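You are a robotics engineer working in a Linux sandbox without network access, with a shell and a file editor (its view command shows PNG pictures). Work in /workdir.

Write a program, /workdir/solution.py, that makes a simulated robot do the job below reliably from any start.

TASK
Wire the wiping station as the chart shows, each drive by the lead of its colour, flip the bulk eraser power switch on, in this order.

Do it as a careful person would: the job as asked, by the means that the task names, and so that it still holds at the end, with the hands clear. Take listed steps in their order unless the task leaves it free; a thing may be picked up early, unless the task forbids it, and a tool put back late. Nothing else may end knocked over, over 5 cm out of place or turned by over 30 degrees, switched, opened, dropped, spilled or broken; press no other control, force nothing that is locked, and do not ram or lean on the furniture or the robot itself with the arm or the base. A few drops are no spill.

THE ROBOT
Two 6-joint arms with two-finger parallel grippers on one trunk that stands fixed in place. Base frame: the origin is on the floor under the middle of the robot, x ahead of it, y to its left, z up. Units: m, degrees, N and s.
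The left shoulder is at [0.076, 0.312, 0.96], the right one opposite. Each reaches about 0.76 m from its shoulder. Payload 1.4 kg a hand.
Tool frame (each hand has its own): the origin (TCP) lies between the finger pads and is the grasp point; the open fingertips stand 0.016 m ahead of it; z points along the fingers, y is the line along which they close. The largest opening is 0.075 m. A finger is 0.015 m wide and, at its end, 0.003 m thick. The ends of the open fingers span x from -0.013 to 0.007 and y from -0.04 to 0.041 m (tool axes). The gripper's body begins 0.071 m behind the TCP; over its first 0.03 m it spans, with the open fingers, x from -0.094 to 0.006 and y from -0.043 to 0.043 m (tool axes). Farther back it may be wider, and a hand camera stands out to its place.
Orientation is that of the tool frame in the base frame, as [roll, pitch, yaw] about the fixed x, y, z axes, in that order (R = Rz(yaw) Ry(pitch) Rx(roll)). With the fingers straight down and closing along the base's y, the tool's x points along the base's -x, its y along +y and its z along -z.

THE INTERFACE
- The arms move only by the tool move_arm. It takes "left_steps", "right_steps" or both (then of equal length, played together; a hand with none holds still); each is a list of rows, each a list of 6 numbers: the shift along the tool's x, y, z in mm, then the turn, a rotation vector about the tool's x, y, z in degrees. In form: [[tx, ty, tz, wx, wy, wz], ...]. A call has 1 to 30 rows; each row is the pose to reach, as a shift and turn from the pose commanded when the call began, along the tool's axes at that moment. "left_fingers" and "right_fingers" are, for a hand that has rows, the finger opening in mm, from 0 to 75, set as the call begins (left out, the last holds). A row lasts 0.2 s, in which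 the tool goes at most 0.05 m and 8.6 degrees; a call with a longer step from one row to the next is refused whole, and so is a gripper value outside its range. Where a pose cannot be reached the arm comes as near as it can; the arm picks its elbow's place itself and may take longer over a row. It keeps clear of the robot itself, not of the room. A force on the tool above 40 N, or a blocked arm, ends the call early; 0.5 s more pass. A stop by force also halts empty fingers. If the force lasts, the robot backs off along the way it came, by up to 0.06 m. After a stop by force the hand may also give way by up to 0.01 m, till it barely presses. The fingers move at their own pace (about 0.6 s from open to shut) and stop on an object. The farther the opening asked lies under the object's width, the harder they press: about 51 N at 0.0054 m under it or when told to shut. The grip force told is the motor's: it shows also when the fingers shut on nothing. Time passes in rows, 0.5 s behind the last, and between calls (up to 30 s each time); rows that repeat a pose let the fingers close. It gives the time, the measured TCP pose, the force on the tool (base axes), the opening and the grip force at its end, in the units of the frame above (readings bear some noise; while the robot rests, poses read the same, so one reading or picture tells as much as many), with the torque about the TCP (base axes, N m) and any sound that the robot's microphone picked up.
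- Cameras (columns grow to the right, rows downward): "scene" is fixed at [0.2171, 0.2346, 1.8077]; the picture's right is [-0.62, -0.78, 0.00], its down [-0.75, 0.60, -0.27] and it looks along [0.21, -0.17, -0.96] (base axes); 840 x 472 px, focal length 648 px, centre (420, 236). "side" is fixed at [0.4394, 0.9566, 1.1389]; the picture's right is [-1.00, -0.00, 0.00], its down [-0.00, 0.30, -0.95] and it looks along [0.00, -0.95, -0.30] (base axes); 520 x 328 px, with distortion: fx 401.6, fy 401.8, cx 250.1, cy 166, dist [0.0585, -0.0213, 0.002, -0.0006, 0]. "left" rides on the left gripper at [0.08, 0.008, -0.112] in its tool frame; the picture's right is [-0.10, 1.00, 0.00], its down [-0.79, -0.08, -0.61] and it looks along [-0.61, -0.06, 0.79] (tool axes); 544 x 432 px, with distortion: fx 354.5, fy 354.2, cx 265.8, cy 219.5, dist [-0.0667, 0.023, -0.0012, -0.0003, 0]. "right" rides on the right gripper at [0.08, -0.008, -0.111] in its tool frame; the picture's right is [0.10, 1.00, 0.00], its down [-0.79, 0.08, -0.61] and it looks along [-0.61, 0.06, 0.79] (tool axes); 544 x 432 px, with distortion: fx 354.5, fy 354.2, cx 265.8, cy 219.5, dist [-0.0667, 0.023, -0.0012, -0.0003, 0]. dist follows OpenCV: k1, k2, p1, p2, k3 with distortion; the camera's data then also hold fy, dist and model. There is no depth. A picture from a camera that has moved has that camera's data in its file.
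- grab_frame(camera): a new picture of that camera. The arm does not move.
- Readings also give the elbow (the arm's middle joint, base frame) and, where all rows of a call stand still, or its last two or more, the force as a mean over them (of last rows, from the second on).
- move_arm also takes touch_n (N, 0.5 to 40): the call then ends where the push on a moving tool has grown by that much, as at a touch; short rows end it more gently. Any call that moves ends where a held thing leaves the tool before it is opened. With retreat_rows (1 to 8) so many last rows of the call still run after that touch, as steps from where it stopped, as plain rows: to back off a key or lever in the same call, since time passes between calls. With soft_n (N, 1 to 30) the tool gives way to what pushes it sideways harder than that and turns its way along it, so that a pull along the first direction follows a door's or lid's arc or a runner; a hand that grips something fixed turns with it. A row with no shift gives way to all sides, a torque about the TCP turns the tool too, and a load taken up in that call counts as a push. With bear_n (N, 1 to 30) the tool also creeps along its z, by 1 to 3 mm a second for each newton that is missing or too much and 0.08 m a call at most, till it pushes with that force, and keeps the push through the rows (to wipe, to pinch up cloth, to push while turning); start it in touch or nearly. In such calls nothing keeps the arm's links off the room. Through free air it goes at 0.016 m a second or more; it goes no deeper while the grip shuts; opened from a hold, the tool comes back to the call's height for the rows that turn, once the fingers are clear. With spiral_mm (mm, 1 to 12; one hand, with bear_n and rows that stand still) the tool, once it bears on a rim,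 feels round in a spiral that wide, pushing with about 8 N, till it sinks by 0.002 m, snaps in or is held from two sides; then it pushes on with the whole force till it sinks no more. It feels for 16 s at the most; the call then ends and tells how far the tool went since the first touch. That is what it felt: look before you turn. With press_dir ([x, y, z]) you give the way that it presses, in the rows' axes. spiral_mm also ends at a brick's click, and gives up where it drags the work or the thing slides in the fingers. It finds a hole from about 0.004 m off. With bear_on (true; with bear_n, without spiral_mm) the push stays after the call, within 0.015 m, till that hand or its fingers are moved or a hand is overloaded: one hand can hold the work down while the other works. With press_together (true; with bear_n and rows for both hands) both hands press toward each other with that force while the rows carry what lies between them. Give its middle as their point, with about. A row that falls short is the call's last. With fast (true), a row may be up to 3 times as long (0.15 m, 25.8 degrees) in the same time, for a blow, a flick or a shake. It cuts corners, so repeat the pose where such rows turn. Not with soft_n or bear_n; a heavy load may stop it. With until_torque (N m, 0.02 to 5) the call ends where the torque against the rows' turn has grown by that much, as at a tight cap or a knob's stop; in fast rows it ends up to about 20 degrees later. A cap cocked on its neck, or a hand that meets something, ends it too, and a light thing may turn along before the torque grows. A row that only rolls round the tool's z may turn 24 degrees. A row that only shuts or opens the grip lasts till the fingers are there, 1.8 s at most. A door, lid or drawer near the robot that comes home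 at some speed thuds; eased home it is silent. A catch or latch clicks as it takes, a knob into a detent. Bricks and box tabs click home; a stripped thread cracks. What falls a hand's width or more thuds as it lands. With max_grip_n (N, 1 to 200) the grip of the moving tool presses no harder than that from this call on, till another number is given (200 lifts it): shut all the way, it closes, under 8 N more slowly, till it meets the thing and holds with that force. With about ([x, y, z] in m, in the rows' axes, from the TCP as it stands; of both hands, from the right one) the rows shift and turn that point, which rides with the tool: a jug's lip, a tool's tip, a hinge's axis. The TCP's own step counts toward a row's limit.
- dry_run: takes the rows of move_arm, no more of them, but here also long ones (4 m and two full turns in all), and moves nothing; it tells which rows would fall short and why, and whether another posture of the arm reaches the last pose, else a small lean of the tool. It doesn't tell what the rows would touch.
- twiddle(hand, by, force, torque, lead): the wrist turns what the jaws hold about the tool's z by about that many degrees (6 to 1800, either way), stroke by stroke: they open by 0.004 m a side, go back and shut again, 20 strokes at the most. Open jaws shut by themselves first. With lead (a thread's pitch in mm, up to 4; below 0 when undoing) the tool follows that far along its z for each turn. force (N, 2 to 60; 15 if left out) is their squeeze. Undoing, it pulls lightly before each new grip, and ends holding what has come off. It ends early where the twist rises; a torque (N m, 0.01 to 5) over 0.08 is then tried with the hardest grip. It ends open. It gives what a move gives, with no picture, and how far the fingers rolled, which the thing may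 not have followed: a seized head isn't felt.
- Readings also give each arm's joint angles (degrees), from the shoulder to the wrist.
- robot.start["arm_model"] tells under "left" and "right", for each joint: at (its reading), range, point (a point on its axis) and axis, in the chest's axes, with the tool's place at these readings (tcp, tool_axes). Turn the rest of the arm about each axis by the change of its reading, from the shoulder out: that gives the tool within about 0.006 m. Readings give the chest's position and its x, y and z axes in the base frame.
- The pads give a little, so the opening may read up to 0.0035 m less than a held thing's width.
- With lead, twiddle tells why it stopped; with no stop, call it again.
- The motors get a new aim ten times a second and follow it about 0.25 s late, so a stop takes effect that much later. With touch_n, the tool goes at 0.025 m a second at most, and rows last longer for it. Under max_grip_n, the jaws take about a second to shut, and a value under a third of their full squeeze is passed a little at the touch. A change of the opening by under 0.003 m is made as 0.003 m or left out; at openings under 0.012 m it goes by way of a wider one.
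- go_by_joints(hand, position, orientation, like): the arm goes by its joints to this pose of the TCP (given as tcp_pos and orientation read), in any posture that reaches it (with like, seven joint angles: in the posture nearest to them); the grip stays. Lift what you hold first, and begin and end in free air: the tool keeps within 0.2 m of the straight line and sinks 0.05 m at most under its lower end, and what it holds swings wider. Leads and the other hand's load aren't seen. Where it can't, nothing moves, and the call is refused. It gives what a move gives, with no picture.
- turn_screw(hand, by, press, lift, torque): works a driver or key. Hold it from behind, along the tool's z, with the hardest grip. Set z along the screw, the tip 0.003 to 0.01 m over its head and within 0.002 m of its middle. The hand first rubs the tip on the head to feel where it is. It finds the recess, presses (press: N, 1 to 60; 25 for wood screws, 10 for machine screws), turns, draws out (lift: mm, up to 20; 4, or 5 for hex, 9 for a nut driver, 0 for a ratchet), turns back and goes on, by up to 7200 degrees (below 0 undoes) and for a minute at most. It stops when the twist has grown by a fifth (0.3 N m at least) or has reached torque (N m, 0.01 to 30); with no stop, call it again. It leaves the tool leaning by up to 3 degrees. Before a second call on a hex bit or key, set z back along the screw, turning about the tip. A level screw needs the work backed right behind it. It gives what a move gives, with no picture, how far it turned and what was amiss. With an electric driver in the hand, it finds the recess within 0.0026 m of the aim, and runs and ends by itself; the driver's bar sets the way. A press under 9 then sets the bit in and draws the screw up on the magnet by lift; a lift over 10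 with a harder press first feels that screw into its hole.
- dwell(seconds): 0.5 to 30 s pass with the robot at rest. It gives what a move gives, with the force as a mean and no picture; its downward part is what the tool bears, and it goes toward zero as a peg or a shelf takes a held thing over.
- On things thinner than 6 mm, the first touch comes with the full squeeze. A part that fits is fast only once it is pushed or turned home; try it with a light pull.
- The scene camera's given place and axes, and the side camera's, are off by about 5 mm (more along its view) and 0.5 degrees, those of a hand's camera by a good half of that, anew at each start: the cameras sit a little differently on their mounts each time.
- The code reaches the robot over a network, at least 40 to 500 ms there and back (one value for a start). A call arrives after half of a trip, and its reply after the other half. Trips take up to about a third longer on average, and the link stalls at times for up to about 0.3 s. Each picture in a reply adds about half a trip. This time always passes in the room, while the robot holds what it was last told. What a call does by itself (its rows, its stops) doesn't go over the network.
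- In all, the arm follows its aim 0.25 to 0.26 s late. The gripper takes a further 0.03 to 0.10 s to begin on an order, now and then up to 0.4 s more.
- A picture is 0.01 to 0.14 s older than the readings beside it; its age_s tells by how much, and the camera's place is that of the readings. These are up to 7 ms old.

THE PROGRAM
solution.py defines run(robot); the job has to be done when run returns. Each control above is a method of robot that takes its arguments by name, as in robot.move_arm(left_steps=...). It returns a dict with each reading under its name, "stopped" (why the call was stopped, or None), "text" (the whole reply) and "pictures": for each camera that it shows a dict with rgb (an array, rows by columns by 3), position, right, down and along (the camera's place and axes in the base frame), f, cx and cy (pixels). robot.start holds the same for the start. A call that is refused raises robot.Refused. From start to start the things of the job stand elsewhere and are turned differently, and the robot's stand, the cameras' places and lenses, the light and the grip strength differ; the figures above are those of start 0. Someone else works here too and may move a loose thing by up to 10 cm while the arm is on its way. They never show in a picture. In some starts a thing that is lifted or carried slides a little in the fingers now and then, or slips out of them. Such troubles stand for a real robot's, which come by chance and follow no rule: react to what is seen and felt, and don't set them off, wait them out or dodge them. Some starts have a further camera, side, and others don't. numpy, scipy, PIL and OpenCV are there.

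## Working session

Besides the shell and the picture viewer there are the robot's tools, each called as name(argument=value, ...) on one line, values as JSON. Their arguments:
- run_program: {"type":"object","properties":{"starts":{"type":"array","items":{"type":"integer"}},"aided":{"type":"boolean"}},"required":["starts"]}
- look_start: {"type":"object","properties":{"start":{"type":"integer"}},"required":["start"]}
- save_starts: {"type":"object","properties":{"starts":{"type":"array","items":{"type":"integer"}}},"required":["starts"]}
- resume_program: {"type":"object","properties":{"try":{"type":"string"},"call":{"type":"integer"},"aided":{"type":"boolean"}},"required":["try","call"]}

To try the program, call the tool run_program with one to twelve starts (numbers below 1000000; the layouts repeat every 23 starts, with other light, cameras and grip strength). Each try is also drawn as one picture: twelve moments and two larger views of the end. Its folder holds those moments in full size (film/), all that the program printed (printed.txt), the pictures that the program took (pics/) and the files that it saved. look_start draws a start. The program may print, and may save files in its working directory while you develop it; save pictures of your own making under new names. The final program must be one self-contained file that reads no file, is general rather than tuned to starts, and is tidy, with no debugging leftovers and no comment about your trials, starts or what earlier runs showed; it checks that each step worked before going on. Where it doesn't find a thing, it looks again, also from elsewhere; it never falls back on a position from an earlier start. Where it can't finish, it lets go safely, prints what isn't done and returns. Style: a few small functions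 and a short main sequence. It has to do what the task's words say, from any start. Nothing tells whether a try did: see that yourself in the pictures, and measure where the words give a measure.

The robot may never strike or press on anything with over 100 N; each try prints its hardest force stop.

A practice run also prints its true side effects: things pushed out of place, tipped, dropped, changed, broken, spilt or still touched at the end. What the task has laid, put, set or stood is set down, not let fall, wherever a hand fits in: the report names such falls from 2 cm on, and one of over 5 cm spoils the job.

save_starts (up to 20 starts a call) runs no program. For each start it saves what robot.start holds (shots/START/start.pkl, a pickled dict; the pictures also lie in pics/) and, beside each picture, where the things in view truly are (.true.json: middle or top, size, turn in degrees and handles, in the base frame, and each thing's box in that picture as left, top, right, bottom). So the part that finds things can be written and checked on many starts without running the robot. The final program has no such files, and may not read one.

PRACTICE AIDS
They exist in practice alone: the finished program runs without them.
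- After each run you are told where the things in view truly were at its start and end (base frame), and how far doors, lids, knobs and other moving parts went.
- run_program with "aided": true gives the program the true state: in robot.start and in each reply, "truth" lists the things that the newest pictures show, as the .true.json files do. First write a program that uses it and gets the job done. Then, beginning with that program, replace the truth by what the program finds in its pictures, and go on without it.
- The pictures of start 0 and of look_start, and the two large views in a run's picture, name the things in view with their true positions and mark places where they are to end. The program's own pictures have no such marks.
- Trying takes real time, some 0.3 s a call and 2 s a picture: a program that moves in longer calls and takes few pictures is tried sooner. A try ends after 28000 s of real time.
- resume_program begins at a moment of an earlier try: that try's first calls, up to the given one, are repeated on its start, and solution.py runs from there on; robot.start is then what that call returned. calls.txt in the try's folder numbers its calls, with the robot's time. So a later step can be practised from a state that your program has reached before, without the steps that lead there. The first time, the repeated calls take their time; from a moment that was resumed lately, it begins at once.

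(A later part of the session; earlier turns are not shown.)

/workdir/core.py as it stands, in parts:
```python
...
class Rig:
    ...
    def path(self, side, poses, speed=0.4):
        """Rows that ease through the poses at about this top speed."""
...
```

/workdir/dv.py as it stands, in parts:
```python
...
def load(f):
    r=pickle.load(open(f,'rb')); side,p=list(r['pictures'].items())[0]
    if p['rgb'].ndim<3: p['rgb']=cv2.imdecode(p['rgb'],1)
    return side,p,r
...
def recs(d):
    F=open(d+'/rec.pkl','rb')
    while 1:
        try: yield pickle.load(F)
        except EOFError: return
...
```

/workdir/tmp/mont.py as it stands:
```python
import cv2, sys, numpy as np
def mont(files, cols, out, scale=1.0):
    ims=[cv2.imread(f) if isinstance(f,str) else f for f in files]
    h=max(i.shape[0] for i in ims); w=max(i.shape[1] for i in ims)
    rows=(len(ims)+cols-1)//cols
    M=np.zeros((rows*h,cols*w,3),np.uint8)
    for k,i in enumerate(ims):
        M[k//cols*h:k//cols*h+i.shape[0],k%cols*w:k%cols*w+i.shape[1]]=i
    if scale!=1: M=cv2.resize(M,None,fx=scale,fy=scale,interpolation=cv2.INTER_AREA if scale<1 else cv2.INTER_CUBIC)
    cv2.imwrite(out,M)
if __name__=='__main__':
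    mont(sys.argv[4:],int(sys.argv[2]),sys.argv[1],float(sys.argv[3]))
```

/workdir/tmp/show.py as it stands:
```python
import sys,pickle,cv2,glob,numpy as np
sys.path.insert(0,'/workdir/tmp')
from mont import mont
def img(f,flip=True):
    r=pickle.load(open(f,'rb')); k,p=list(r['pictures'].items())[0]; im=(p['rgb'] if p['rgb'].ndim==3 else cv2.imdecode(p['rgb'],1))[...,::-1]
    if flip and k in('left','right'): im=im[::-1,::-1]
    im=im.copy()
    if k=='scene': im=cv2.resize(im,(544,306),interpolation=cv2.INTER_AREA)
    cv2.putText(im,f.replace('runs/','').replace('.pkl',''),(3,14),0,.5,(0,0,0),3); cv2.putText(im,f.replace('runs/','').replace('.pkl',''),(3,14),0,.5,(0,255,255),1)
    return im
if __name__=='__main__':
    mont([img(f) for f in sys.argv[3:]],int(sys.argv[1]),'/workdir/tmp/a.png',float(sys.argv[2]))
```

View /workdir/tmp/a.png

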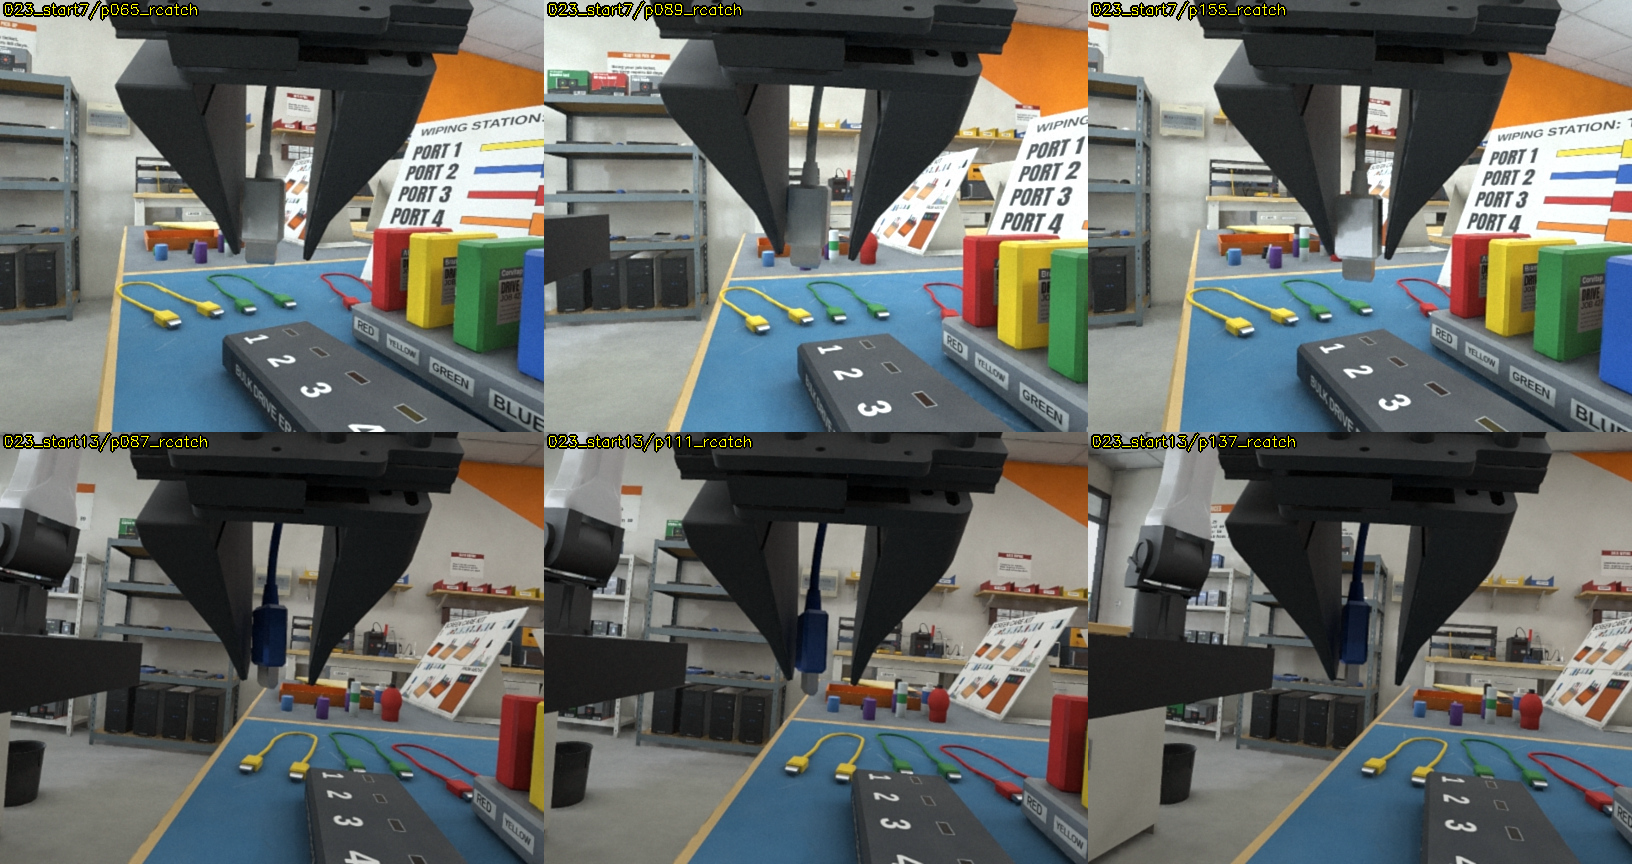

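```bash
cd /workdir; grep survey runs/023_start7/log.txt runs/023_start13/log.txt | grep -v '#'; cat > tmp/q.py <<'E'
import sys; sys.path.insert(0,'/workdir')
from dv import *
for d,ns in (('runs/023_start7',(63,64,66,42,43)),('runs/023_start13',(85,86))):
    R=list(recs(d))
    for n in ns:
        name,k,r=R[n]; print(n,name,{a:b for a,b in k.items() if 'steps' not in a}); print(r['text'][:900]); print()
E
python3 tmp/q.py; cat vis.py plug.py
```

```text
runs/023_start7/log.txt:survey left [0.5558 0.0467 0.8402] [0.0914 0.7515 0.5212] ['red', 'yellow', 'green', 'blue', 'white', 'orange'] 1.1689609045507345 [0.4521 0.0553 0.7663] [0.1681 0.7583 5.63  ] 6
runs/023_start7/log.txt:survey right [0.5535 0.0704 0.8604] [ 3.9606 -2.7846  2.6376] ['red', 'yellow', 'green', 'blue', 'white', 'orange'] 0.9621149802300082 [0.4531 0.0805 0.7828] [ 3.889  -2.9373  7.7219] 6
runs/023_start13/log.txt:survey left [0.5857 0.0645 0.8512] [-0.7896 -1.2294 -1.3937] ['red', 'yellow', 'green', 'blue', 'white', 'orange'] 1.0853287425130818 [0.4663 0.0842 0.7722] [-0.8089 -1.2026  1.7211] 6
runs/023_start13/log.txt:survey right [0.5845 0.0705 0.8588] [ 3.2519 -1.0874 -5.2748] ['red', 'yellow', 'green', 'blue', 'white', 'orange'] 0.89933953397173 [0.4676 0.1041 0.7796] [ 3.2042 -1.18   -2.2254] 6
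63 move_arm {'fast': True, 'right_fingers': 50}
t: 94.9
left_tcp_pos: [0.3916, 0.079, 1.1604]
left_orientation: [-179.5, 53.7, 110.4]
left_ft_force: [-3.3, 0.5, -3.6]
left_wrist_torque: [0.04, 0.01, -0.02]
left_grip_width: 0.0161
left_grip_force: 50.2
left_joint angles: [22.0, 6.7, 0.0, 66.8, 64.2, 53.0, -33.2]
left_elbow: [0.107, 0.2811, 1.222]
right_tcp_pos: [0.3776, 0.0473, 0.8811]
right_orientation: [179.5, 55.0, -114.4]
right_ft_force: [0.5, 0.4, -0.7]
right_wrist_torque: [-0.01, 0.05, -0.02]
right_grip_width: 0.0497
right_grip_force: 0.1
right_joint angles: [42.0, 19.3, 0.0, 121.5, -13.3, 70.4, -14.1]
right_elbow: [0.14, -0.228, 1.2092]
right joints allow a turn about the tool's z of: [130.0, -100.0]
chest position: [-0.0, 0.0, 0.9601]
chest axes: [[1.0, 0.0, 0.0], [0.0, 1.0, 0.0], [0.0, 0.0, 1.0]]

64 move_arm {'fast': True, 'right_fingers': 0}
t: 96.5
left_tcp_pos: [0.3916, 0.0789, 1.1605]
left_orientation: [-179.5, 53.7, 110.3]
left_ft_force: [-2.4, 0.9, -4.2]
left_mean force: [-2.64, 0.76, -3.6]
left_wrist_torque: [-0.03, -0.04, -0.01]
left_grip_width: 0.0161
left_grip_force: 50.0
left_joint angles: [22.0, 6.7, 0.0, 66.8, 64.2, 53.0, -33.2]
left_elbow: [0.107, 0.2811, 1.222]
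right_tcp_pos: [0.3773, 0.0478, 0.8813]
right_orientation: [179.6, 55.0, -114.3]
right_ft_force: [-0.6, 0.0, -0.3]
right_mean force: [-0.02, -0.24, 0.02]
right_wrist_torque: [-0.05, 0.03, 0.03]
right_grip_width: 0.0259
right_grip_force: 49.9
right_joint angles: [42.1, 19.3, 0.0, 121.5, -13.3, 70.4, -14.1]
right_elbow: [0.14, -0.228, 1.2092]
right joints allow a turn about the tool's z of: [130.0, -100.0]
chest position: [-0.0, 0.0, 0.9601]
chest axes: [[1.0, 0.0, 0.0], [0.0, 1.0, 0.0], [0.0, 0.0, 1.0]]

66 move_arm {'fast': True, 'right_fingers': 60}
t: 98.5
left_tcp_pos: [0.3917, 0.0789, 1.1606]
left_orientation: [-179.6, 53.7, 110.3]
left_ft_force: [-3.4, 0.6, -3.5]
left_mean force: [-2.64, 0.94, -3.38]
left_wrist_torque: [-0.04, -0.01, 0.0]
left_grip_width: 0.0161
left_grip_force: 50.4
left_joint angles: [22.0, 6.7, 0.0, 66.8, 64.2, 53.0, -33.2]
left_elbow: [0.107, 0.2811, 1.222]
right_tcp_pos: [0.3779, 0.0474, 0.8815]
right_orientation: [179.6, 55.1, -114.4]
right_ft_force: [0.5, 1.0, 0.0]
right_mean force: [0.03, 0.35, -0.55]
right_wrist_torque: [-0.05, 0.0, -0.03]
right_grip_width: 0.0598
right_grip_force: 0.1
right_joint angles: [42.0, 19.3, 0.0, 121.5, -13.3, 70.4, -14.1]
right_elbow: [0.14, -0.228, 1.2092]
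right joints allow a turn about the tool's z of: [130.0, -100.0]
chest position: [-0.0, 0.0, 0.9601]
chest axes: [[1.0, 0.0, 0.0], [0.0, 1.0, 0.0], [0.0, 0.0, 1.0]]

42 move_arm {'fast': True, 'left_fingers': 50}
t: 66.3
left_tcp_pos: [0.3943, 0.0299, 0.8643]
left_orientation: [-179.8, 55.4, 133.0]
left_ft_force: [-1.5, 0.6, 0.1]
left_wrist_torque: [0.01, 0.0, 0.01]
left_grip_width: 0.0497
left_grip_force: 0.0
left_joint angles: [36.0, 13.5, 0.0, 135.7, -24.0, 80.7, -6.3]
left_elbow: [0.126, 0.2519, 1.2168]
right_tcp_pos: [0.3587, -0.009, 1.1021]
right_orientation: [179.8, 59.7, -131.0]
right_ft_force: [0.6, -0.6, 0.3]
right_wrist_torque: [-0.06, 0.08, -0.05]
right_grip_width: 0.0024
right_grip_force: 49.6
right_joint angles: [42.2, -7.9, 0.0, 102.5, 25.9, 83.9, -3.5]
right_elbow: [0.048, -0.311, 1.221]
left joints allow a turn about the tool's z of: [110.0, -120.0]
chest position: [-0.0, 0.0, 0.9601]
chest axes: [[1.0, 0.0, 0.0], [0.0, 1.0, 0.0], [0.0, 0.0, 1.0]]

43 move_arm {'fast': True, 'left_fingers': 0}
t: 67.6
left_tcp_pos: [0.3944, 0.0299, 0.8644]
left_orientation: [-179.8, 55.5, 133.0]
left_ft_force: [0.1, -0.1, 0.1]
left_mean force: [-0.77, 0.38, 0.04]
left_wrist_torque: [0.04, 0.01, -0.01]
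left_grip_width: 0.0161
left_grip_force: 49.9
left_joint angles: [36.0, 13.5, 0.0, 135.7, -24.0, 80.7, -6.3]
left_elbow: [0.126, 0.2519, 1.2168]
right_tcp_pos: [0.3587, -0.009, 1.102]
right_orientation: [179.8, 59.6, -131.0]
right_ft_force: [0.9, -1.1, 0.9]
right_mean force: [-0.08, -0.11, 1.52]
right_wrist_torque: [-0.06, 0.08, -0.08]
right_grip_width: 0.0024
right_grip_force: 49.9
right_joint angles: [42.2, -7.9, 0.0, 102.5, 25.9, 83.9, -3.5]
right_elbow: [0.048, -0.311, 1.221]
left joints allow a turn about the tool's z of: [110.0, -120.0]
chest position: [-0.0, 0.0, 0.9601]
chest axes: [[1.0, 0.0, 0.0], [0.0, 1.0, 0.0], [0.0, 0.0, 1.0]]

85 move_arm {'fast': True, 'right_fingers': 50}
t: 107.1
left_tcp_pos: [0.3925, 0.0773, 1.1609]
left_orientation: [-179.9, 53.6, 110.1]
left_ft_force: [-2.5, 1.5, -2.9]
left_wrist_torque: [0.01, -0.04, 0.0]
left_grip_width: 0.016
left_grip_force: 53.1
left_joint angles: [22.3, 7.1, 0.0, 66.3, 64.3, 53.3, -33.1]
left_elbow: [0.1079, 0.2803, 1.2221]
right_tcp_pos: [0.3805, 0.054, 0.8715]
right_orientation: [179.7, 55.4, -93.3]
right_ft_force: [-1.4, -0.7, 0.0]
right_wrist_torque: [0.01, -0.04, -0.02]
right_grip_width: 0.0499
right_grip_force: 0.1
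right_joint angles: [37.6, 26.3, 0.0, 111.3, -1.0, 51.2, -33.4]
right_elbow: [0.169, -0.2159, 1.1971]
right joints allow a turn about the tool's z of: [150.0, -80.0]
chest position: [-0.0, 0.0001, 0.9601]
chest axes: [[1.0, 0.0, 0.0], [0.0, 1.0, 0.0], [0.0, 0.0, 1.0]]

86 move_arm {'fast': True, 'right_fingers': 0}
t: 108.6
left_tcp_pos: [0.3925, 0.0773, 1.161]
left_orientation: [-179.9, 53.6, 110.1]
left_ft_force: [-1.7, 0.1, -2.7]
left_mean force: [-2.07, 0.79, -2.83]
left_wrist_torque: [0.0, 0.0, -0.01]
left_grip_width: 0.016
left_grip_force: 52.5
left_joint angles: [22.3, 7.1, 0.0, 66.3, 64.3, 53.3, -33.1]
left_elbow: [0.109, 0.2801, 1.2219]
right_tcp_pos: [0.3807, 0.0539, 0.8717]
right_orientation: [179.7, 55.4, -93.3]
right_ft_force: [-1.4, -0.5, -0.1]
right_mean force: [-1.21, -0.46, -0.28]
right_wrist_torque: [0.01, -0.07, -0.03]
right_grip_width: 0.0261
right_grip_force: 53.3
right_joint angles: [37.5, 26.3, 0.0, 111.3, -1.0, 51.2, -33.4]
right_elbow: [0.169, -0.2159, 1.1971]
right joints allow a turn about the tool's z of: [150.0, -80.0]
chest position: [-0.0, 0.0001, 0.9601]
chest axes: [[1.0, 0.0, 0.0], [0.0, 1.0, 0.0], [0.0, 0.0, 1.0]]

from core import *
from itertools import product
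from scipy.optimize import linear_sum_assignment
from scipy.ndimage import gaussian_filter1d, maximum_filter1d


def block(low, high, bevel=0):
    """Corners of a bevelled box, from sizes in mm."""
    middle, half = np.add(low, high) / 2, np.subtract(high, low) / 2
    return np.array([middle + signs * (half - bevel * (1 - axis))
                     for signs in product((-1, 1), repeat=3) for axis in np.eye(3)]) / 1000


FINGER = np.array([[[6, 0, 15.5], [6, 2.8, 15.5], [-7, 0, 15.5]], [[6, 0, -10.5], [6, 7.2, -10.5], [-25, 0, -10.5]],
                   [[6, 0, -60.5], [6, 27.8, -60.5], [-60, 0, -60.5]]]) / 1000


def fingers(width):
    return [((FINGER[k:k + 2].reshape(-1, 3) + [0, width / 2, 0]) * [1, s, 1], "black") for s in (1, -1) for k in (0, 1)]


def placed(picture):
    axes = Rotation.from_matrix(np.transpose([picture[k] for k in ("right", "down", "along")]))
    return frame(picture["position"], axes.as_matrix())


class View:
    """A picture of a hand camera, with the hand's pose as it was read."""

    def __init__(self, picture, mount, error=np.eye(4), width=None):
        self.hand = placed(picture) @ inv(mount)
        self.eye = self.hand @ inv(error) @ mount
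        self.rgb = np.float32(picture["rgb"])
        self.lens = picture
        self.free = np.ones(self.rgb.shape[:2], np.float32)
        half = max(43, 28 + 500 * (width or 0))
        palm = block([-94, -half, -80], [6, half, -66])
        for corners in [palm] + ([] if width is None else [part for part, _ in fingers(width)]):
            cv2.fillConvexPoly(self.free, cv2.convexHull(np.int32(self.pixels(at(self.hand, corners)))), 0)
        self.free = cv2.erode(self.free, np.ones((5, 5)))

    def pixels(self, points):
        p = at(inv(self.eye), points)
        x, y = (p[..., k] / np.maximum(p[..., 2], 0.005) for k in (0, 1))
        k1, k2, p1, p2, k3 = self.lens["dist"]
        r = np.minimum(x * x + y * y, 2)
        bulge = 1 + r * (k1 + r * (k2 + r * k3)) + 2 * (p1 * y + p2 * x)
        return np.stack([self.lens["f"] * (x * bulge + p2 * r) + self.lens["cx"],
                         self.lens["fy"] * (y * bulge + p1 * r) + self.lens["cy"]], -1)


def sample(image, pixels):
    flat = np.float32(pixels).reshape(len(pixels), -1, 2)
    return cv2.remap(image, flat, None, cv2.INTER_LINEAR).reshape(pixels.shape[:-1] + image.shape[2:])


HUES = {"red": (357, 11), "orange": (24, 11), "yellow": (50, 12), "green": (130, 35), "blue": (223, 12)}


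def ramp(x, low, high):
    return np.clip((x - low) / (high - low), 0, 1)


def likeness(rgb, colour):
    """How much each pixel looks like paint of this colour, from 0 to 1."""
    hue, saturation, value = cv2.split(cv2.cvtColor(rgb, cv2.COLOR_RGB2HSV))
    if colour in HUES:
        middle, width = HUES[colour]
        return ramp(abs((hue - middle + 180) % 360 - 180), 1.3 * width, 0.7 * width) * ramp(saturation * value / (value + 20), 0.2, 0.35)
    plain = ramp(saturation * value / (value + 20), 0.3, 0.15)
    return plain * {"white": ramp(value, 60, 130), "black": ramp(value, 150, 90), "metal": 1}[colour]


def outline(view, parts, pose):
    """Short visible pieces of the outline of convex parts: their ends, outward normals, lengths and colours."""
    colours = sorted({colour for _, colour in parts})
    paint, pieces = np.zeros_like(view.free), []
    for corners, colour in sorted(parts, key=lambda part: -norm(at(pose, part[0].mean(0)) - view.eye[:3, 3])):
        uv = view.pixels(at(pose, corners))
        ring = cv2.convexHull(np.float32(uv), returnPoints=False).ravel()
        cv2.fillConvexPoly(paint, np.int32(uv[ring] * 8), colours.index(colour) + 1, shift=3)
        for a, b in zip(ring, np.roll(ring, -1)):
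            length = norm(uv[b] - uv[a])
            count = int(min(np.ceil(length / 14), 20) * (length > 3))
            stops = np.linspace(corners[a], corners[b], count + 1)
            normal = (uv[b] - uv[a])[::-1] * [1, -1] / max(length, 1)
            pieces += [(stops[i:i + 2], normal, length / count, colours.index(colour) + 1) for i in range(count)]
    ends, normals, lengths, labels = map(np.array, zip(*pieces))
    middles = view.pixels(at(pose, ends.mean(1)))
    inner, outer = (sample(paint, np.round(middles + px * normals)) for px in (-2, 2))
    seen = (inner == labels) & (outer != labels) & (sample(view.free, middles) > 0.9)
    return ends[seen], normals[seen], np.minimum(lengths[seen] / 14, 1), np.array(colours)[labels[seen] - 1]


def evidence(view, pose, ends, normals, colours, step):
    """For each piece, how much the picture looks like its edge at 81 shifts along the normal."""
    along = view.pixels(at(pose, ends[:, :1] + np.linspace(0.1, 0.9, 5)[:, None] * (ends[:, 1:] - ends[:, :1])))
    pad = max(int(4 / step), 20)
    across = np.arange(-40 - pad, 41 + pad)[:, None] * step * normals[:, None]
    rgb = sample(view.rgb, along[:, :, None] + across[:, None]).mean(1)
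    blur = lambda a, px: gaussian_filter1d(a, max(px / step, 0.5), axis=1)
    edge = norm(np.gradient(blur(rgb, 0.6), axis=1), axis=2) / step
    edge = edge / (np.sqrt(blur(edge ** 2, 3)) + 3)
    inside = np.zeros_like(edge)
    for colour in set(colours):
        inside[colours == colour] = likeness(rgb[colours == colour], colour)
    inside = blur(inside, 1)
    before, after = (np.roll(inside, k * int(2.5 / step + 0.5), 1) for k in (1, -1))
    region = -gaussian_filter1d(inside, 8, axis=1, order=1) * 20
    table = edge * (0.25 + 0.25 * before + 0.25 * np.maximum(before - after, 0)) + region * min(2 * step, 1)
    return (table * sample(view.free, along[:, 2, None] + across))[:, pad:-pad]


def moved(pose, change):
    return pose @ frame(change[:3], rot(change[3:]))


def fit(view, parts, pose, spread, reaches=(12, 5, 3)):
    """The pose near the given one at which the parts' outline fits the picture best, and how well it does."""
    dice, change, spread = np.random.default_rng(0), np.zeros(6), np.array(spread, float)
    for reach in reaches:
        now = moved(pose, change * spread)
        ends, normals, weights, colours = outline(view, parts, now)
        if len(ends) < 6:
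            return pose, 0
        step = reach / 40
        table = evidence(view, now, ends, normals, colours, step) * weights[:, None]
        place = lambda T: (view.pixels(at(T, ends.mean(1))) * normals).sum(1)
        slopes = np.array([place(moved(pose, (change + 0.01 * e) * spread)) - place(now) for e in np.eye(6)]) / 0.01
        mean, cov = np.zeros(6), inv(np.eye(6) + slopes @ slopes.T / len(ends) / (reach / 3) ** 2)
        for soften in np.r_[np.linspace(4, 0.5, 8), [0.5] * 6]:
            soft = np.pad(gaussian_filter1d(table, soften, axis=1), ((0, 0), (1, 1)))
            tries = dice.multivariate_normal(mean, cov, 500)
            shifts = np.clip(tries @ slopes / step + 41.5, 0, 82).astype(int)
            scores = soft[np.arange(len(ends)), shifts].sum(1)
            best = tries[np.argsort(((change + tries) ** 2).sum(1) / 4 - scores)[:40]]
            mean, cov = best.mean(0), 0.25 * cov + np.cov(best.T)
        change += mean
    return moved(pose, change * spread), scores.max() / weights.sum()
from station import *


def cone(low, low_radius, high, high_radius):
    return np.array([rot(0, 0, a) @ [r, 0, z] for z, r in ((low, low_radius), (high, high_radius)) for a in range(0, 360, 30)]) / 1000


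BODY, METAL = block([-4.9, -8.5, -12.6], [4.9, 8.5, 11.9], 1.6), block([-2.7, -6, -21.5], [2.7, 6, -10.6], 0.5)
RELIEF, CABLE = cone(11.9, 3.76, 21.5, 2.6), cone(21.5, 1.9, 38, 1.9)
TIP, EDGE = np.array([0, 0, -0.0215]), np.array([-0.002, 0, -0.0215])


def plug_parts(colour):
    return [(BODY, colour), (METAL, "metal"), (RELIEF, colour), (CABLE, colour)]


def strokes(image, noise):
    """Edges as vectors at twice their angle, so that either contrast counts alike, and their strength."""
    gx, gy = (cv2.Sobel(np.atleast_3d(image), cv2.CV_32F, *d).reshape(image.shape[:2] + (-1,)) / 8 for d in ((1, 0), (0, 1)))
    xx, xy, yy = (gx * gx).sum(2), (gx * gy).sum(2), (gy * gy).sum(2)
    strength = np.sqrt(xx + yy) + 1e-6
    scale = 1 / strength / (np.sqrt(cv2.GaussianBlur(xx + yy, (0, 0), 2.5)) + noise)
    return np.dstack([(xx - yy) * scale, 2 * xy * scale, (xx + yy) * scale])


def plug_stencil(view, pose):
    """Weights for strokes and colour round a plug at this pose, and the pixel of their corner."""
    rings = [view.pixels(at(pose, part)) for part in (METAL, BODY, RELIEF, CABLE)]
    corner = np.concatenate(rings).min(0).astype(int) - 8
    shape = np.zeros((np.concatenate(rings).max(0).astype(int) + 8 - corner)[::-1], np.uint8)
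    for ring, shade in zip(rings, (100, 200, 200, 200)):
        cv2.fillConvexPoly(shape, cv2.convexHull(np.int32((ring - corner) * 8)), shade, cv2.LINE_AA, 3)
    edges, paint = strokes(np.float32(shape), 3), np.float32(shape > 150)
    core, halo = cv2.erode(paint, np.ones((7, 7))), cv2.dilate(paint, np.ones((13, 13))) * (shape == 0)
    share = lambda a: a / (a.sum() + 1e-6)
    return np.dstack([edges[..., :2] / edges[..., 2].sum(), -0.3 * share(core), share(paint) - share(halo)]), corner


def find_plug(view, colour, guess, far, turns, spread):
    """The pose of a plug within about far of the guess, turned about as one of the turns, and how well it fits."""
    paint = likeness(view.rgb, colour) * (0.15 if colour == "white" else 0.6)
    maps = cv2.GaussianBlur(np.dstack([strokes(view.rgb, 3), paint]) * view.free[..., None], (0, 0), 0.8)
    maps = cv2.copyMakeBorder(maps, *[600] * 4, cv2.BORDER_CONSTANT)
    ray, found = guess[:3, 3] - view.eye[:3, 3], []
    depth = ray @ view.eye[:3, 2]
    px, sizes = int(min(far / depth * view.lens["f"], 200)), int(far / depth / 0.08)
    for scale, turn in product(1.08 ** np.arange(-sizes, sizes + 1), turns):
        pose = frame(view.eye[:3, 3] + scale * ray, guess[:3, :3] @ turn)
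        stencil, (u, v) = plug_stencil(view, pose)
        window = maps[600 + v - px:600 + v + px + len(stencil), 600 + u - px:600 + u + px + stencil.shape[1]]
        _, score, _, place = cv2.minMaxLoc(cv2.matchTemplate(window, np.float32(stencil), cv2.TM_CCORR))
        found.append((score, frame(view.eye[:3, :2] @ np.subtract(place, px) * scale * depth / view.lens["f"]) @ pose))
    found.sort(key=lambda f: -f[0])
    fits = [fit(view, plug_parts(colour), pose, spread, (6, 3, 2)) + (score,) for score, pose in found[:3]]
    pose, quality, score = max(fits, key=lambda f: f[1] + f[2])
    find_plug.dbg = quality, score  #D
    return pose, quality + score
```

```bash
cd /workdir
ls runs/023_start8/p*.pkl | sed -n 9,20p | xargs -n1 basename | tr '\n' ' '; python3 tmp/show.py 4 0.7 runs/023_start8/p04[0-9]*.pkl runs/023_start8/p05[0-9]*comb.pkl runs/023_start2/p12[0-3]*.pkl runs/023_start2/p13[5-9]*.pkl runs/023_start2/p14[1-9]*.pkl
```

```text
p023_lpinch.pkl p035_rspot.pkl p037_rspot.pkl p039_rspot.pkl p042_rcatch.pkl p045_rcomb.pkl p047_lcomb.pkl p051_lcomb.pkl p052_scomb.pkl p055_rcomb.pkl p058_lspot.pkl p060_lspot.pkl 
```

View /workdir/tmp/a.png

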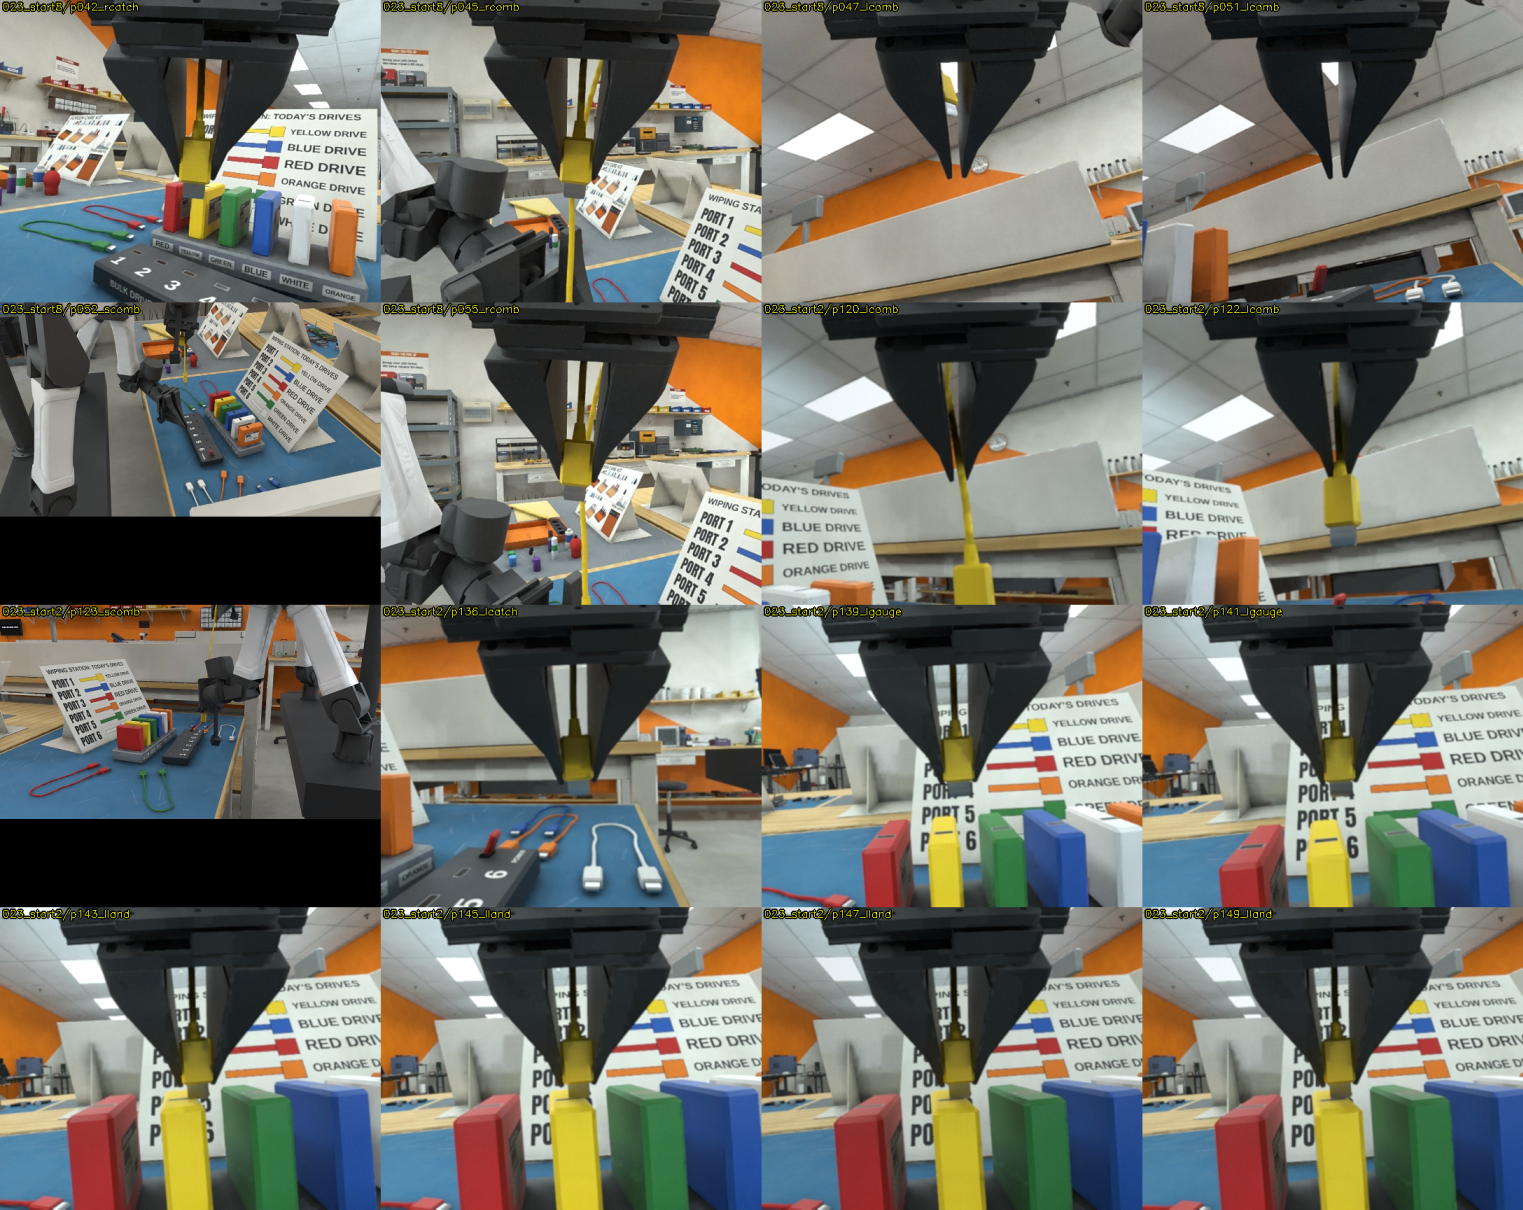

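```bash
cd /workdir; cat station.py; cat > tmp/q.py <<'E'
import sys; sys.path.insert(0,'/workdir')
from dv import *
side,p,r=load('runs/023_start7/p062_rspot.pkl')
tr=r['truth']; print(tr.keys() if isinstance(tr,dict) else type(tr))
for t in (tr['things'] if isinstance(tr,dict) else tr)[:40]:
    if 'white' in t['name'] or 'dock' in t['name'] or 'eraser' in t['name']: print(t)
E
python3 tmp/q.py; ls runs/021_start0 | tr '\n' ' '
```

```text
from vis import *

COLOURS = list(HUES) + ["white"]
ROW = (2.5 - np.arange(6))[:, None] * [0, 1, 0]
DRIVES, PORTS = 0.044 * ROW, 0.038 * ROW
DRIVE = block([-26, -11, -70], [51.6, 11, 0], 2.6)
DIGITS = PORTS + np.transpose([[-29, -28.4, -28.2, -28.3, -27.9, -28.3], [0.1, 0.2, -0.2, -0.5, 0.2, 0.4], [0] * 6]) / 1000
SWITCH = np.array([-0.003, -0.1298, 0.009])


def rack_parts(order):
    return [(DRIVE + place, colour) for place, colour in zip(DRIVES, order)]


def scan(view, image, points, middle, far, step):
    """What the image shows at the points of a thing, for each place around middle where it may stand."""
    grid = np.stack(np.meshgrid(*[np.arange(-r, r, step) for r in far], [0]), -1).reshape(-1, 3)
    turns = [rot(0, 0, yaw) for yaw in range(-18, 19, 3)]
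    shown = np.concatenate([sample(image, view.pixels(at(middle, grid[:, None] + points.reshape(-1, 3) @ R.T))) for R in turns])
    pose = lambda k: middle @ frame(grid[k % len(grid)], turns[k // len(grid)])
    return shown.reshape((-1,) + points.shape[:-1] + image.shape[2:]), pose


def find_rack(view):
    """The rack's pose and its drives' colours from left to right."""
    maps = np.dstack([cv2.blur(likeness(view.rgb, colour), (5, 5)) * view.free for colour in COLOURS])
    spots = np.array([[-26, 0, -60], [-26, 0, -30], [-23, -6, 0], [-23, 6, 0], [45, -6, 0], [45, 6, 0]]) / 1000
    shown, pose = scan(view, maps, DRIVES[:, None] + spots, frame([0.58, 0.04, TABLE + 0.105]), (0.08, 0.12), 0.007)
    shown = shown.mean(2)
    best = (shown.max(1) @ [1, 1, 1, 1, 1, 0.3]).argmax()
    order = [COLOURS[k] for k in linear_sum_assignment(-shown[best])[1]]
    pose, quality = fit(view, rack_parts(order), pose(best), [0.015] * 3 + [3] * 3, (20, 10, 5, 3))
    return pose, order, quality


def sheet(low, high, step=0.001):
    """A grid of points in the plane z = 0."""
    return np.moveaxis(np.mgrid[low[0]:high[0]:step, low[1]:high[1]:step, :1][..., 0], 0, -1)


def white_print(view):
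    light = view.rgb.min(2)
    return ramp(light / (cv2.morphologyEx(light, cv2.MORPH_OPEN, np.ones((25, 25))) + 20), 1.25, 1.9) * view.free


def fit_digits(view, pose, spread):
    """The pose near the given one at which the hub's digits fit the picture, and how many of them do."""
    light, change, spread = view.rgb.min(2), np.zeros(6), np.array(spread, float)
    patch = sheet((-0.012, -0.012), (0.0121, 0.0121), 0.0005).reshape(-1, 3)
    for tolerance in (10, 5, 2, 1, 1):
        now = moved(pose, change * spread)
        pixels = view.pixels(at(now, DIGITS[:, None] + patch))
        shown = sample(light, pixels)
        ground, white = np.percentile(shown, (40, 95), axis=1)[..., None]
        ink = ramp((shown - ground) / (white - ground + 1), 0.3, 0.7)
        place = lambda T, points=DIGITS: view.pixels(at(T, points)).ravel()
        misses = place(now, DIGITS + ink @ patch / (ink.sum(1)[:, None] + 1e-6)) - place(now)
        seen = (abs(ink.mean(1) - 0.19) < 0.06) & (white > 1.3 * ground)[:, 0] & (sample(view.free, pixels).mean(1) > 0.95)
        weights = seen / (1 + (norm(misses.reshape(6, 2), axis=1) / tolerance) ** 2)
        slopes = np.array([place(moved(pose, (change + 0.01 * e) * spread)) - place(now) for e in np.eye(6)]) / 0.01
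        weighted = slopes * np.repeat(weights, 2)
        change += np.linalg.solve(weighted @ slopes.T + 0.25 * np.eye(6), weighted @ misses - 0.25 * change)
    return moved(pose, change * spread), (weights > 0.3).sum()


def find_hub(view, rack):
    """The hub's pose in front of the rack, and how many of its digits were seen."""
    maps = np.dstack([cv2.GaussianBlur(a, (0, 0), 4) for a in (white_print(view), likeness(view.rgb, "red"))])
    spots = np.r_[DIGITS, DIGITS + [0, 0.019, 0], [SWITCH]]
    shown, pose = scan(view, maps, spots, rack @ frame([-0.105, 0, -0.077]), (0.04, 0.07), 0.004)
    best = (shown[:, :6, 0].sum(1) - shown[:, 6:12, 0].sum(1) + shown[:, 12, 1]).argmax()
    return fit_digits(view, pose(best), [0.01, 0.01, 0.003, 0.3, 0.3, 3])


def switch_lean(view, hub):
    """How far behind the row of ports the red lever's middle shows."""
    around = sheet((-0.03, -0.015), (0.03, 0.015)) + SWITCH * [0, 1, 1]
    red = sample(likeness(view.rgb, "red"), view.pixels(at(hub, around)))
    return (red * around[..., 0]).sum() / (red.sum() + 1e-6)
<class 'list'>
{'name': 'white drive lead', 'centre': [0.4, 0.035, 1.043], 'corners': [[0.415, 0.027, 1.039], [0.392, 0.066, 1.177], [0.392, 0.066, 1.181], [0.403, 0.03, 0.962]], 'top_z': 1.188}
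{'name': 'white drive plug', 'centre': [0.383, 0.038, 0.858], 'size': [0.017, 0.01, 0.043], 'yaw': 161.0, 'tilt': 8, 'foot_top_z': [0.836, 0.881]}
{'name': 'white drive plug', 'centre': [0.392, 0.066, 1.157], 'size': [0.017, 0.01, 0.043], 'yaw': 20.0, 'tilt': 2, 'foot_top_z': [1.136, 1.179]}
c059_first.pkl c067_both.pkl c130_done.pkl c182_first.pkl calls.txt film.png log.txt p005_lsurveyA.pkl p007_lsurveyB.pkl p009_lchartA.pkl p011_lchartB.pkl p014_rsurveyA.pkl p016_rsurveyB.pkl p019_loverA.pkl p021_loverB.pkl p023_lhover.pkl p028_lup.pkl p033_rhang.pkl p035_rhang.pkl p038_rheld.pkl p041_rhang.pkl p043_rhang.pkl p045_rhang.pkl p047_rhang.pkl p050_rheld.pkl p053_rhang.pkl p056_rheld.pkl p058_lswapped.pkl p062_lhang.pkl p064_lhang.pkl p067_lheld.pkl p070_ldrivenear.pkl p072_ldrivenear.pkl p074_ldriveland.pkl p076_ldriveland.pkl p078_ldrivedrag.pkl p080_ldriveseat.pkl p083_lleft.pkl p087_rhubnear.pkl p089_rhubnear.pkl p091_rhubland.pkl p093_rhubland.pkl p095_rhubland.pkl p097_rhubdrag.pkl p099_rhubland.pkl p101_rhubdrag.pkl p103_rhubland.pkl p105_rhubdrag.pkl p107_rhubnear.pkl p109_rhubnear.pkl p111_rhubland.pkl p113_rhubland.pkl p115_rhubland.pkl p117_rhubdrag.pkl p119_rhubland.pkl p121_rhubdrag.pkl p123_rhubseat.pkl p125_rhubseat.pkl p128_rleft.pkl p130_sdone.pkl p132_loverA.pkl p134_loverB.pkl p136_lhover.pkl p141_lup.pkl p146_rhang.pkl p148_rhang.pkl p150_rhang.pkl p153_rheld.pkl p156_rhang.pkl p158_rhang.pkl p161_rheld.pkl p164_rhang.pkl p166_rhang.pkl p169_rheld.pkl p172_rhang.pkl p174_rhang.pkl p176_rhang.pkl p179_rheld.pkl p181_lswapped.pkl p185_lhang.pkl p189_lhang.pkl p191_lhang.pkl p193_lhang.pkl p196_lhang.pkl p198_lhang.pkl p200_lhang.pkl p202_lhang.pkl p204_lhang.pkl p207_lhang.pkl p209_lhang.pkl p211_lhang.pkl p213_lhang.pkl p215_lhang.pkl p218_lhang.pkl p220_lhang.pkl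 printed.txt solution.py 
```

```bash
cd /workdir; cat > tmp/q.py <<'E'
import sys; sys.path.insert(0,'/workdir')
from dv import *
side,p,r=load('runs/023_start7/p007_lsurveyB.pkl')
tr=r['truth']
for t in (tr['things'] if isinstance(tr,dict) else tr)[:60]:
    if 'lead' not in t['name'] and 'plug' not in t['name']: print(t)
E
python3 tmp/q.py; ls shots; ls runs/021_start1/rec.pkl runs/020_start1/rec.pkl runs/017_start1/rec.pkl; df -h /workdir | tail -1
```

```text
0
1
10
11
12
13
14
15
16
17
18
19
2
20
21
22
3
4
5
6
7
8
9
runs/017_start1/rec.pkl
runs/020_start1/rec.pkl
runs/021_start1/rec.pkl
/dev/vda        252G  3.3G   78G   4% /
```

```bash
cd /workdir; cat > tmp/q.py <<'E'
import sys; sys.path.insert(0,'/workdir')
from dv import *
side,p,r=load('runs/023_start7/p007_lsurveyB.pkl')
print(r['truth'])
for f in glob.glob('shots/7/pics/*.true.json')[:1]:
    j=json.load(open(f)); print(str(j)[:2500])
E
python3 tmp/q.py | cut -c1-3000; ls shots/7 shots/7/pics
```

```text
[{'name': 'red drive lead', 'centre': [0.629, 0.344, 0.743], 'corners': [[0.663, 0.402, 0.742], [0.624, 0.41, 0.742], [0.58, 0.272, 0.745], [0.628, 0.257, 0.745]], 'top_z': 0.745}, {'name': 'red drive plug', 'centre': [0.574, 0.253, 0.745], 'size': [0.017, 0.01, 0.043], 'yaw': 163.0, 'tilt': 90, 'foot_top_z': [0.74, 0.75]}, {'name': 'red drive plug', 'centre': [0.622, 0.238, 0.745], 'size': [0.017, 0.01, 0.043], 'yaw': 163.0, 'tilt': 90, 'foot_top_z': [0.74, 0.75]}, {'name': 'yellow drive lead', 'centre': [0.354, 0.38, 0.743], 'corners': [[0.406, 0.31, 0.745], [0.347, 0.45, 0.742], [0.319, 0.441, 0.742], [0.359, 0.293, 0.745]], 'top_z': 0.745}, {'name': 'yellow drive plug', 'centre': [0.365, 0.275, 0.745], 'size': [0.017, 0.01, 0.043], 'yaw': -160.0, 'tilt': 90, 'foot_top_z': [0.74, 0.75]}, {'name': 'yellow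 drive plug', 'centre': [0.412, 0.292, 0.745], 'size': [0.017, 0.01, 0.043], 'yaw': -160.0, 'tilt': 90, 'foot_top_z': [0.74, 0.75]}, {'name': 'green drive lead', 'centre': [0.473, 0.394, 0.743], 'corners': [[0.502, 0.312, 0.745], [0.485, 0.46, 0.742], [0.449, 0.459, 0.742], [0.452, 0.31, 0.745]], 'top_z': 0.745}, {'name': 'green drive plug', 'centre': [0.453, 0.29, 0.745], 'size': [0.017, 0.01, 0.043], 'yaw': -177.0, 'tilt': 90, 'foot_top_z': [0.74, 0.75]}, {'name': 'green drive plug', 'centre': [0.503, 0.292, 0.745], 'size': [0.017, 0.01, 0.043], 'yaw': -177.0, 'tilt': 90, 'foot_top_z': [0.74, 0.75]}, {'name': 'blue drive lead', 'centre': [0.56, -0.248, 0.743], 'corners': [[0.616, -0.182, 0.745], [0.571, -0.162, 0.745], [0.517, -0.304, 0.742], [0.547, -0.315, 0.742]], 'top_z': 0.745}, {'name': 'blue drive plug', 'centre': [0.579, -0.144, 0.745], 'size': [0.017, 0.01, 0.043], 'yaw': -24.0, 'tilt': 90, 'foot_top_z': [0.74, 0.75]}, {'name': 'blue drive plug', 'centre': [0.624, -0.165, 0.745], 'size': [0.017, 0.01, 0.043], 'yaw': -25.0, 'tilt': 90, 'foot_top_z': [0.74, 0.75]}, {'name': 'white drive lead', 'centre': [0.386, -0.269, 0.743], 'corners': [[0.412, -0.331, 0.742], [0.409, -0.186, 0.745], [0.359, -0.187, 0.745], [0.373, -0.335, 0.742]], 'top_z': 0.745}, {'name': 'white drive plug', 'centre': [0.358, -0.168, 0.745], 'size': [0.017, 0.01, 0.043], 'yaw': 1.0, 'tilt': 90, 'foot_top_z': [0.74, 0.75]}, {'name': 'white drive plug', 'centre': [0.408, -0.166, 0.745], 'size': [0.017, 0.01, 0.043], 'yaw': 1.0, 'tilt': 90, 'foot_top_z': [0.74, 0.75]}, {'name': 'orange drive lead', 'centre': [0.517, -0.284, 0.744], 'corners': [[0.544, -0.342, 0.745], [0.534, -0.2, 0.746], [0.485, -0.203, 0.745], [0.502, -0.351, 0.742]], 'top_z': 0.747}]
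{'time_s': 0.0, 'things': [{'name': 'red drive lead', 'centre': [0.629, 0.344, 0.743], 'corners': [[0.663, 0.402, 0.742], [0.624, 0.41, 0.742], [0.58, 0.272, 0.745], [0.628, 0.257, 0.745]], 'top_z': 0.745, 'box': [20, 214, 112, 245]}, {'name': 'red drive plug', 'centre': [0.574, 0.253, 0.745], 'size': [0.017, 0.01, 0.043], 'yaw': 163.0, 'tilt': 90, 'foot_top_z': [0.74, 0.75], 'box': [112, 217, 134, 226]}, {'name': 'red drive plug', 'centre': [0.622, 0.238, 0.745], 'size': [0.017, 0.01, 0.043], 'yaw': 163.0, 'tilt': 90, 'foot_top_z': [0.74, 0.75], 'box': [105, 209, 127, 218]}, {'name': 'yellow drive lead', 'centre': [0.354, 0.38, 0.743], 'corners': [[0.406, 0.31, 0.745], [0.347, 0.45, 0.742], [0.319, 0.441, 0.742], [0.359, 0.293, 0.745]], 'top_z': 0.745, 'box': [95, 260, 180, 325]}, {'name': 'yellow drive plug', 'centre': [0.365, 0.275, 0.745], 'size': [0.017, 0.01, 0.043], 'yaw': -160.0, 'tilt': 90, 'foot_top_z': [0.74, 0.75], 'box': [178, 253, 194, 268]}, {'name': 'yellow drive plug', 'centre': [0.412, 0.292, 0.745], 'size': [0.017, 0.01, 0.043], 'yaw': -160.0, 'tilt': 90, 'foot_top_z': [0.74, 0.75], 'box': [152, 248, 169, 263]}, {'name': 'green drive lead', 'centre': [0.473, 0.394, 0.743], 'corners': [[0.502, 0.312, 0.745], [0.485, 0.46, 0.742], [0.449, 0.459, 0.742], [0.452, 0.31, 0.745]], 'top_z': 0.745, 'box': [37, 243, 136, 294]}, {'name': 'green drive plug', 'centre': [0.453, 0.29, 0.745], 'size': [0.017, 0.01, 0.043], 'yaw': -177.0, 'tilt': 90, 'foot_top_z': [0.74, 0.75], 'box': [134, 241, 157, 254]}, {'name': 'green drive plug', 'centre': [0.503, 0.292, 0.745], 'size': [0.017, 0.01, 0.043], 'yaw': -177.0, 'tilt': 90, 'foot_top_z': [0.74, 0.75], 'box': [117, 234, 138, 245]}, {'name': 'blue drive lead', 'centre': [0.56, -0.248, 0.743], 'corners': [[0.616, -0.182,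 0.745], [0.571, -0.162, 0.745], [0.517, -0.304, 0.742], [0.547, -0.315, 0.742]], 'top_z': 0.745, 'box': [250, 161, 301, 172]}, {'name': 'blue drive plug', 'centre': [0.579, -0.144, 0.745], 'size': [0.017, 0.01, 0.043], 'yaw': -24.0, 'tilt': 90, 'foot_top_z': [0.74, 0.75]}, {'name': 'blue drive plug', 'centre': [0.624, -0.165, 0.745], 'size': [0.017, 0.01, 0.043], 'yaw': -25.0, 'tilt': 90, 'foot_top_z': [0.74, 0.75]}, {'name': 'white drive lead', 'centre': [0.386, -0.269, 0.743], 'corners': [[0.412, -0.331, 0.742], [0.409, -0.186, 0.745], [0.359, -0.187, 0.745], [0.373, -0.335, 0.742]], 'top_z': 0.745}, {'name': 'white drive plug', 'centre': [0.358, -0.168, 0.745], 'size': [0.017, 0.01, 0.04
shots/7:
pics
start.pkl

shots/7/pics:
000_left.json
000_left.png
000_left.true.json
000_right.json
000_right.png
000_right.true.json
000_scene.json
000_scene.png
000_scene.true.json
000_side.json
000_side.png
000_side.true.json
```

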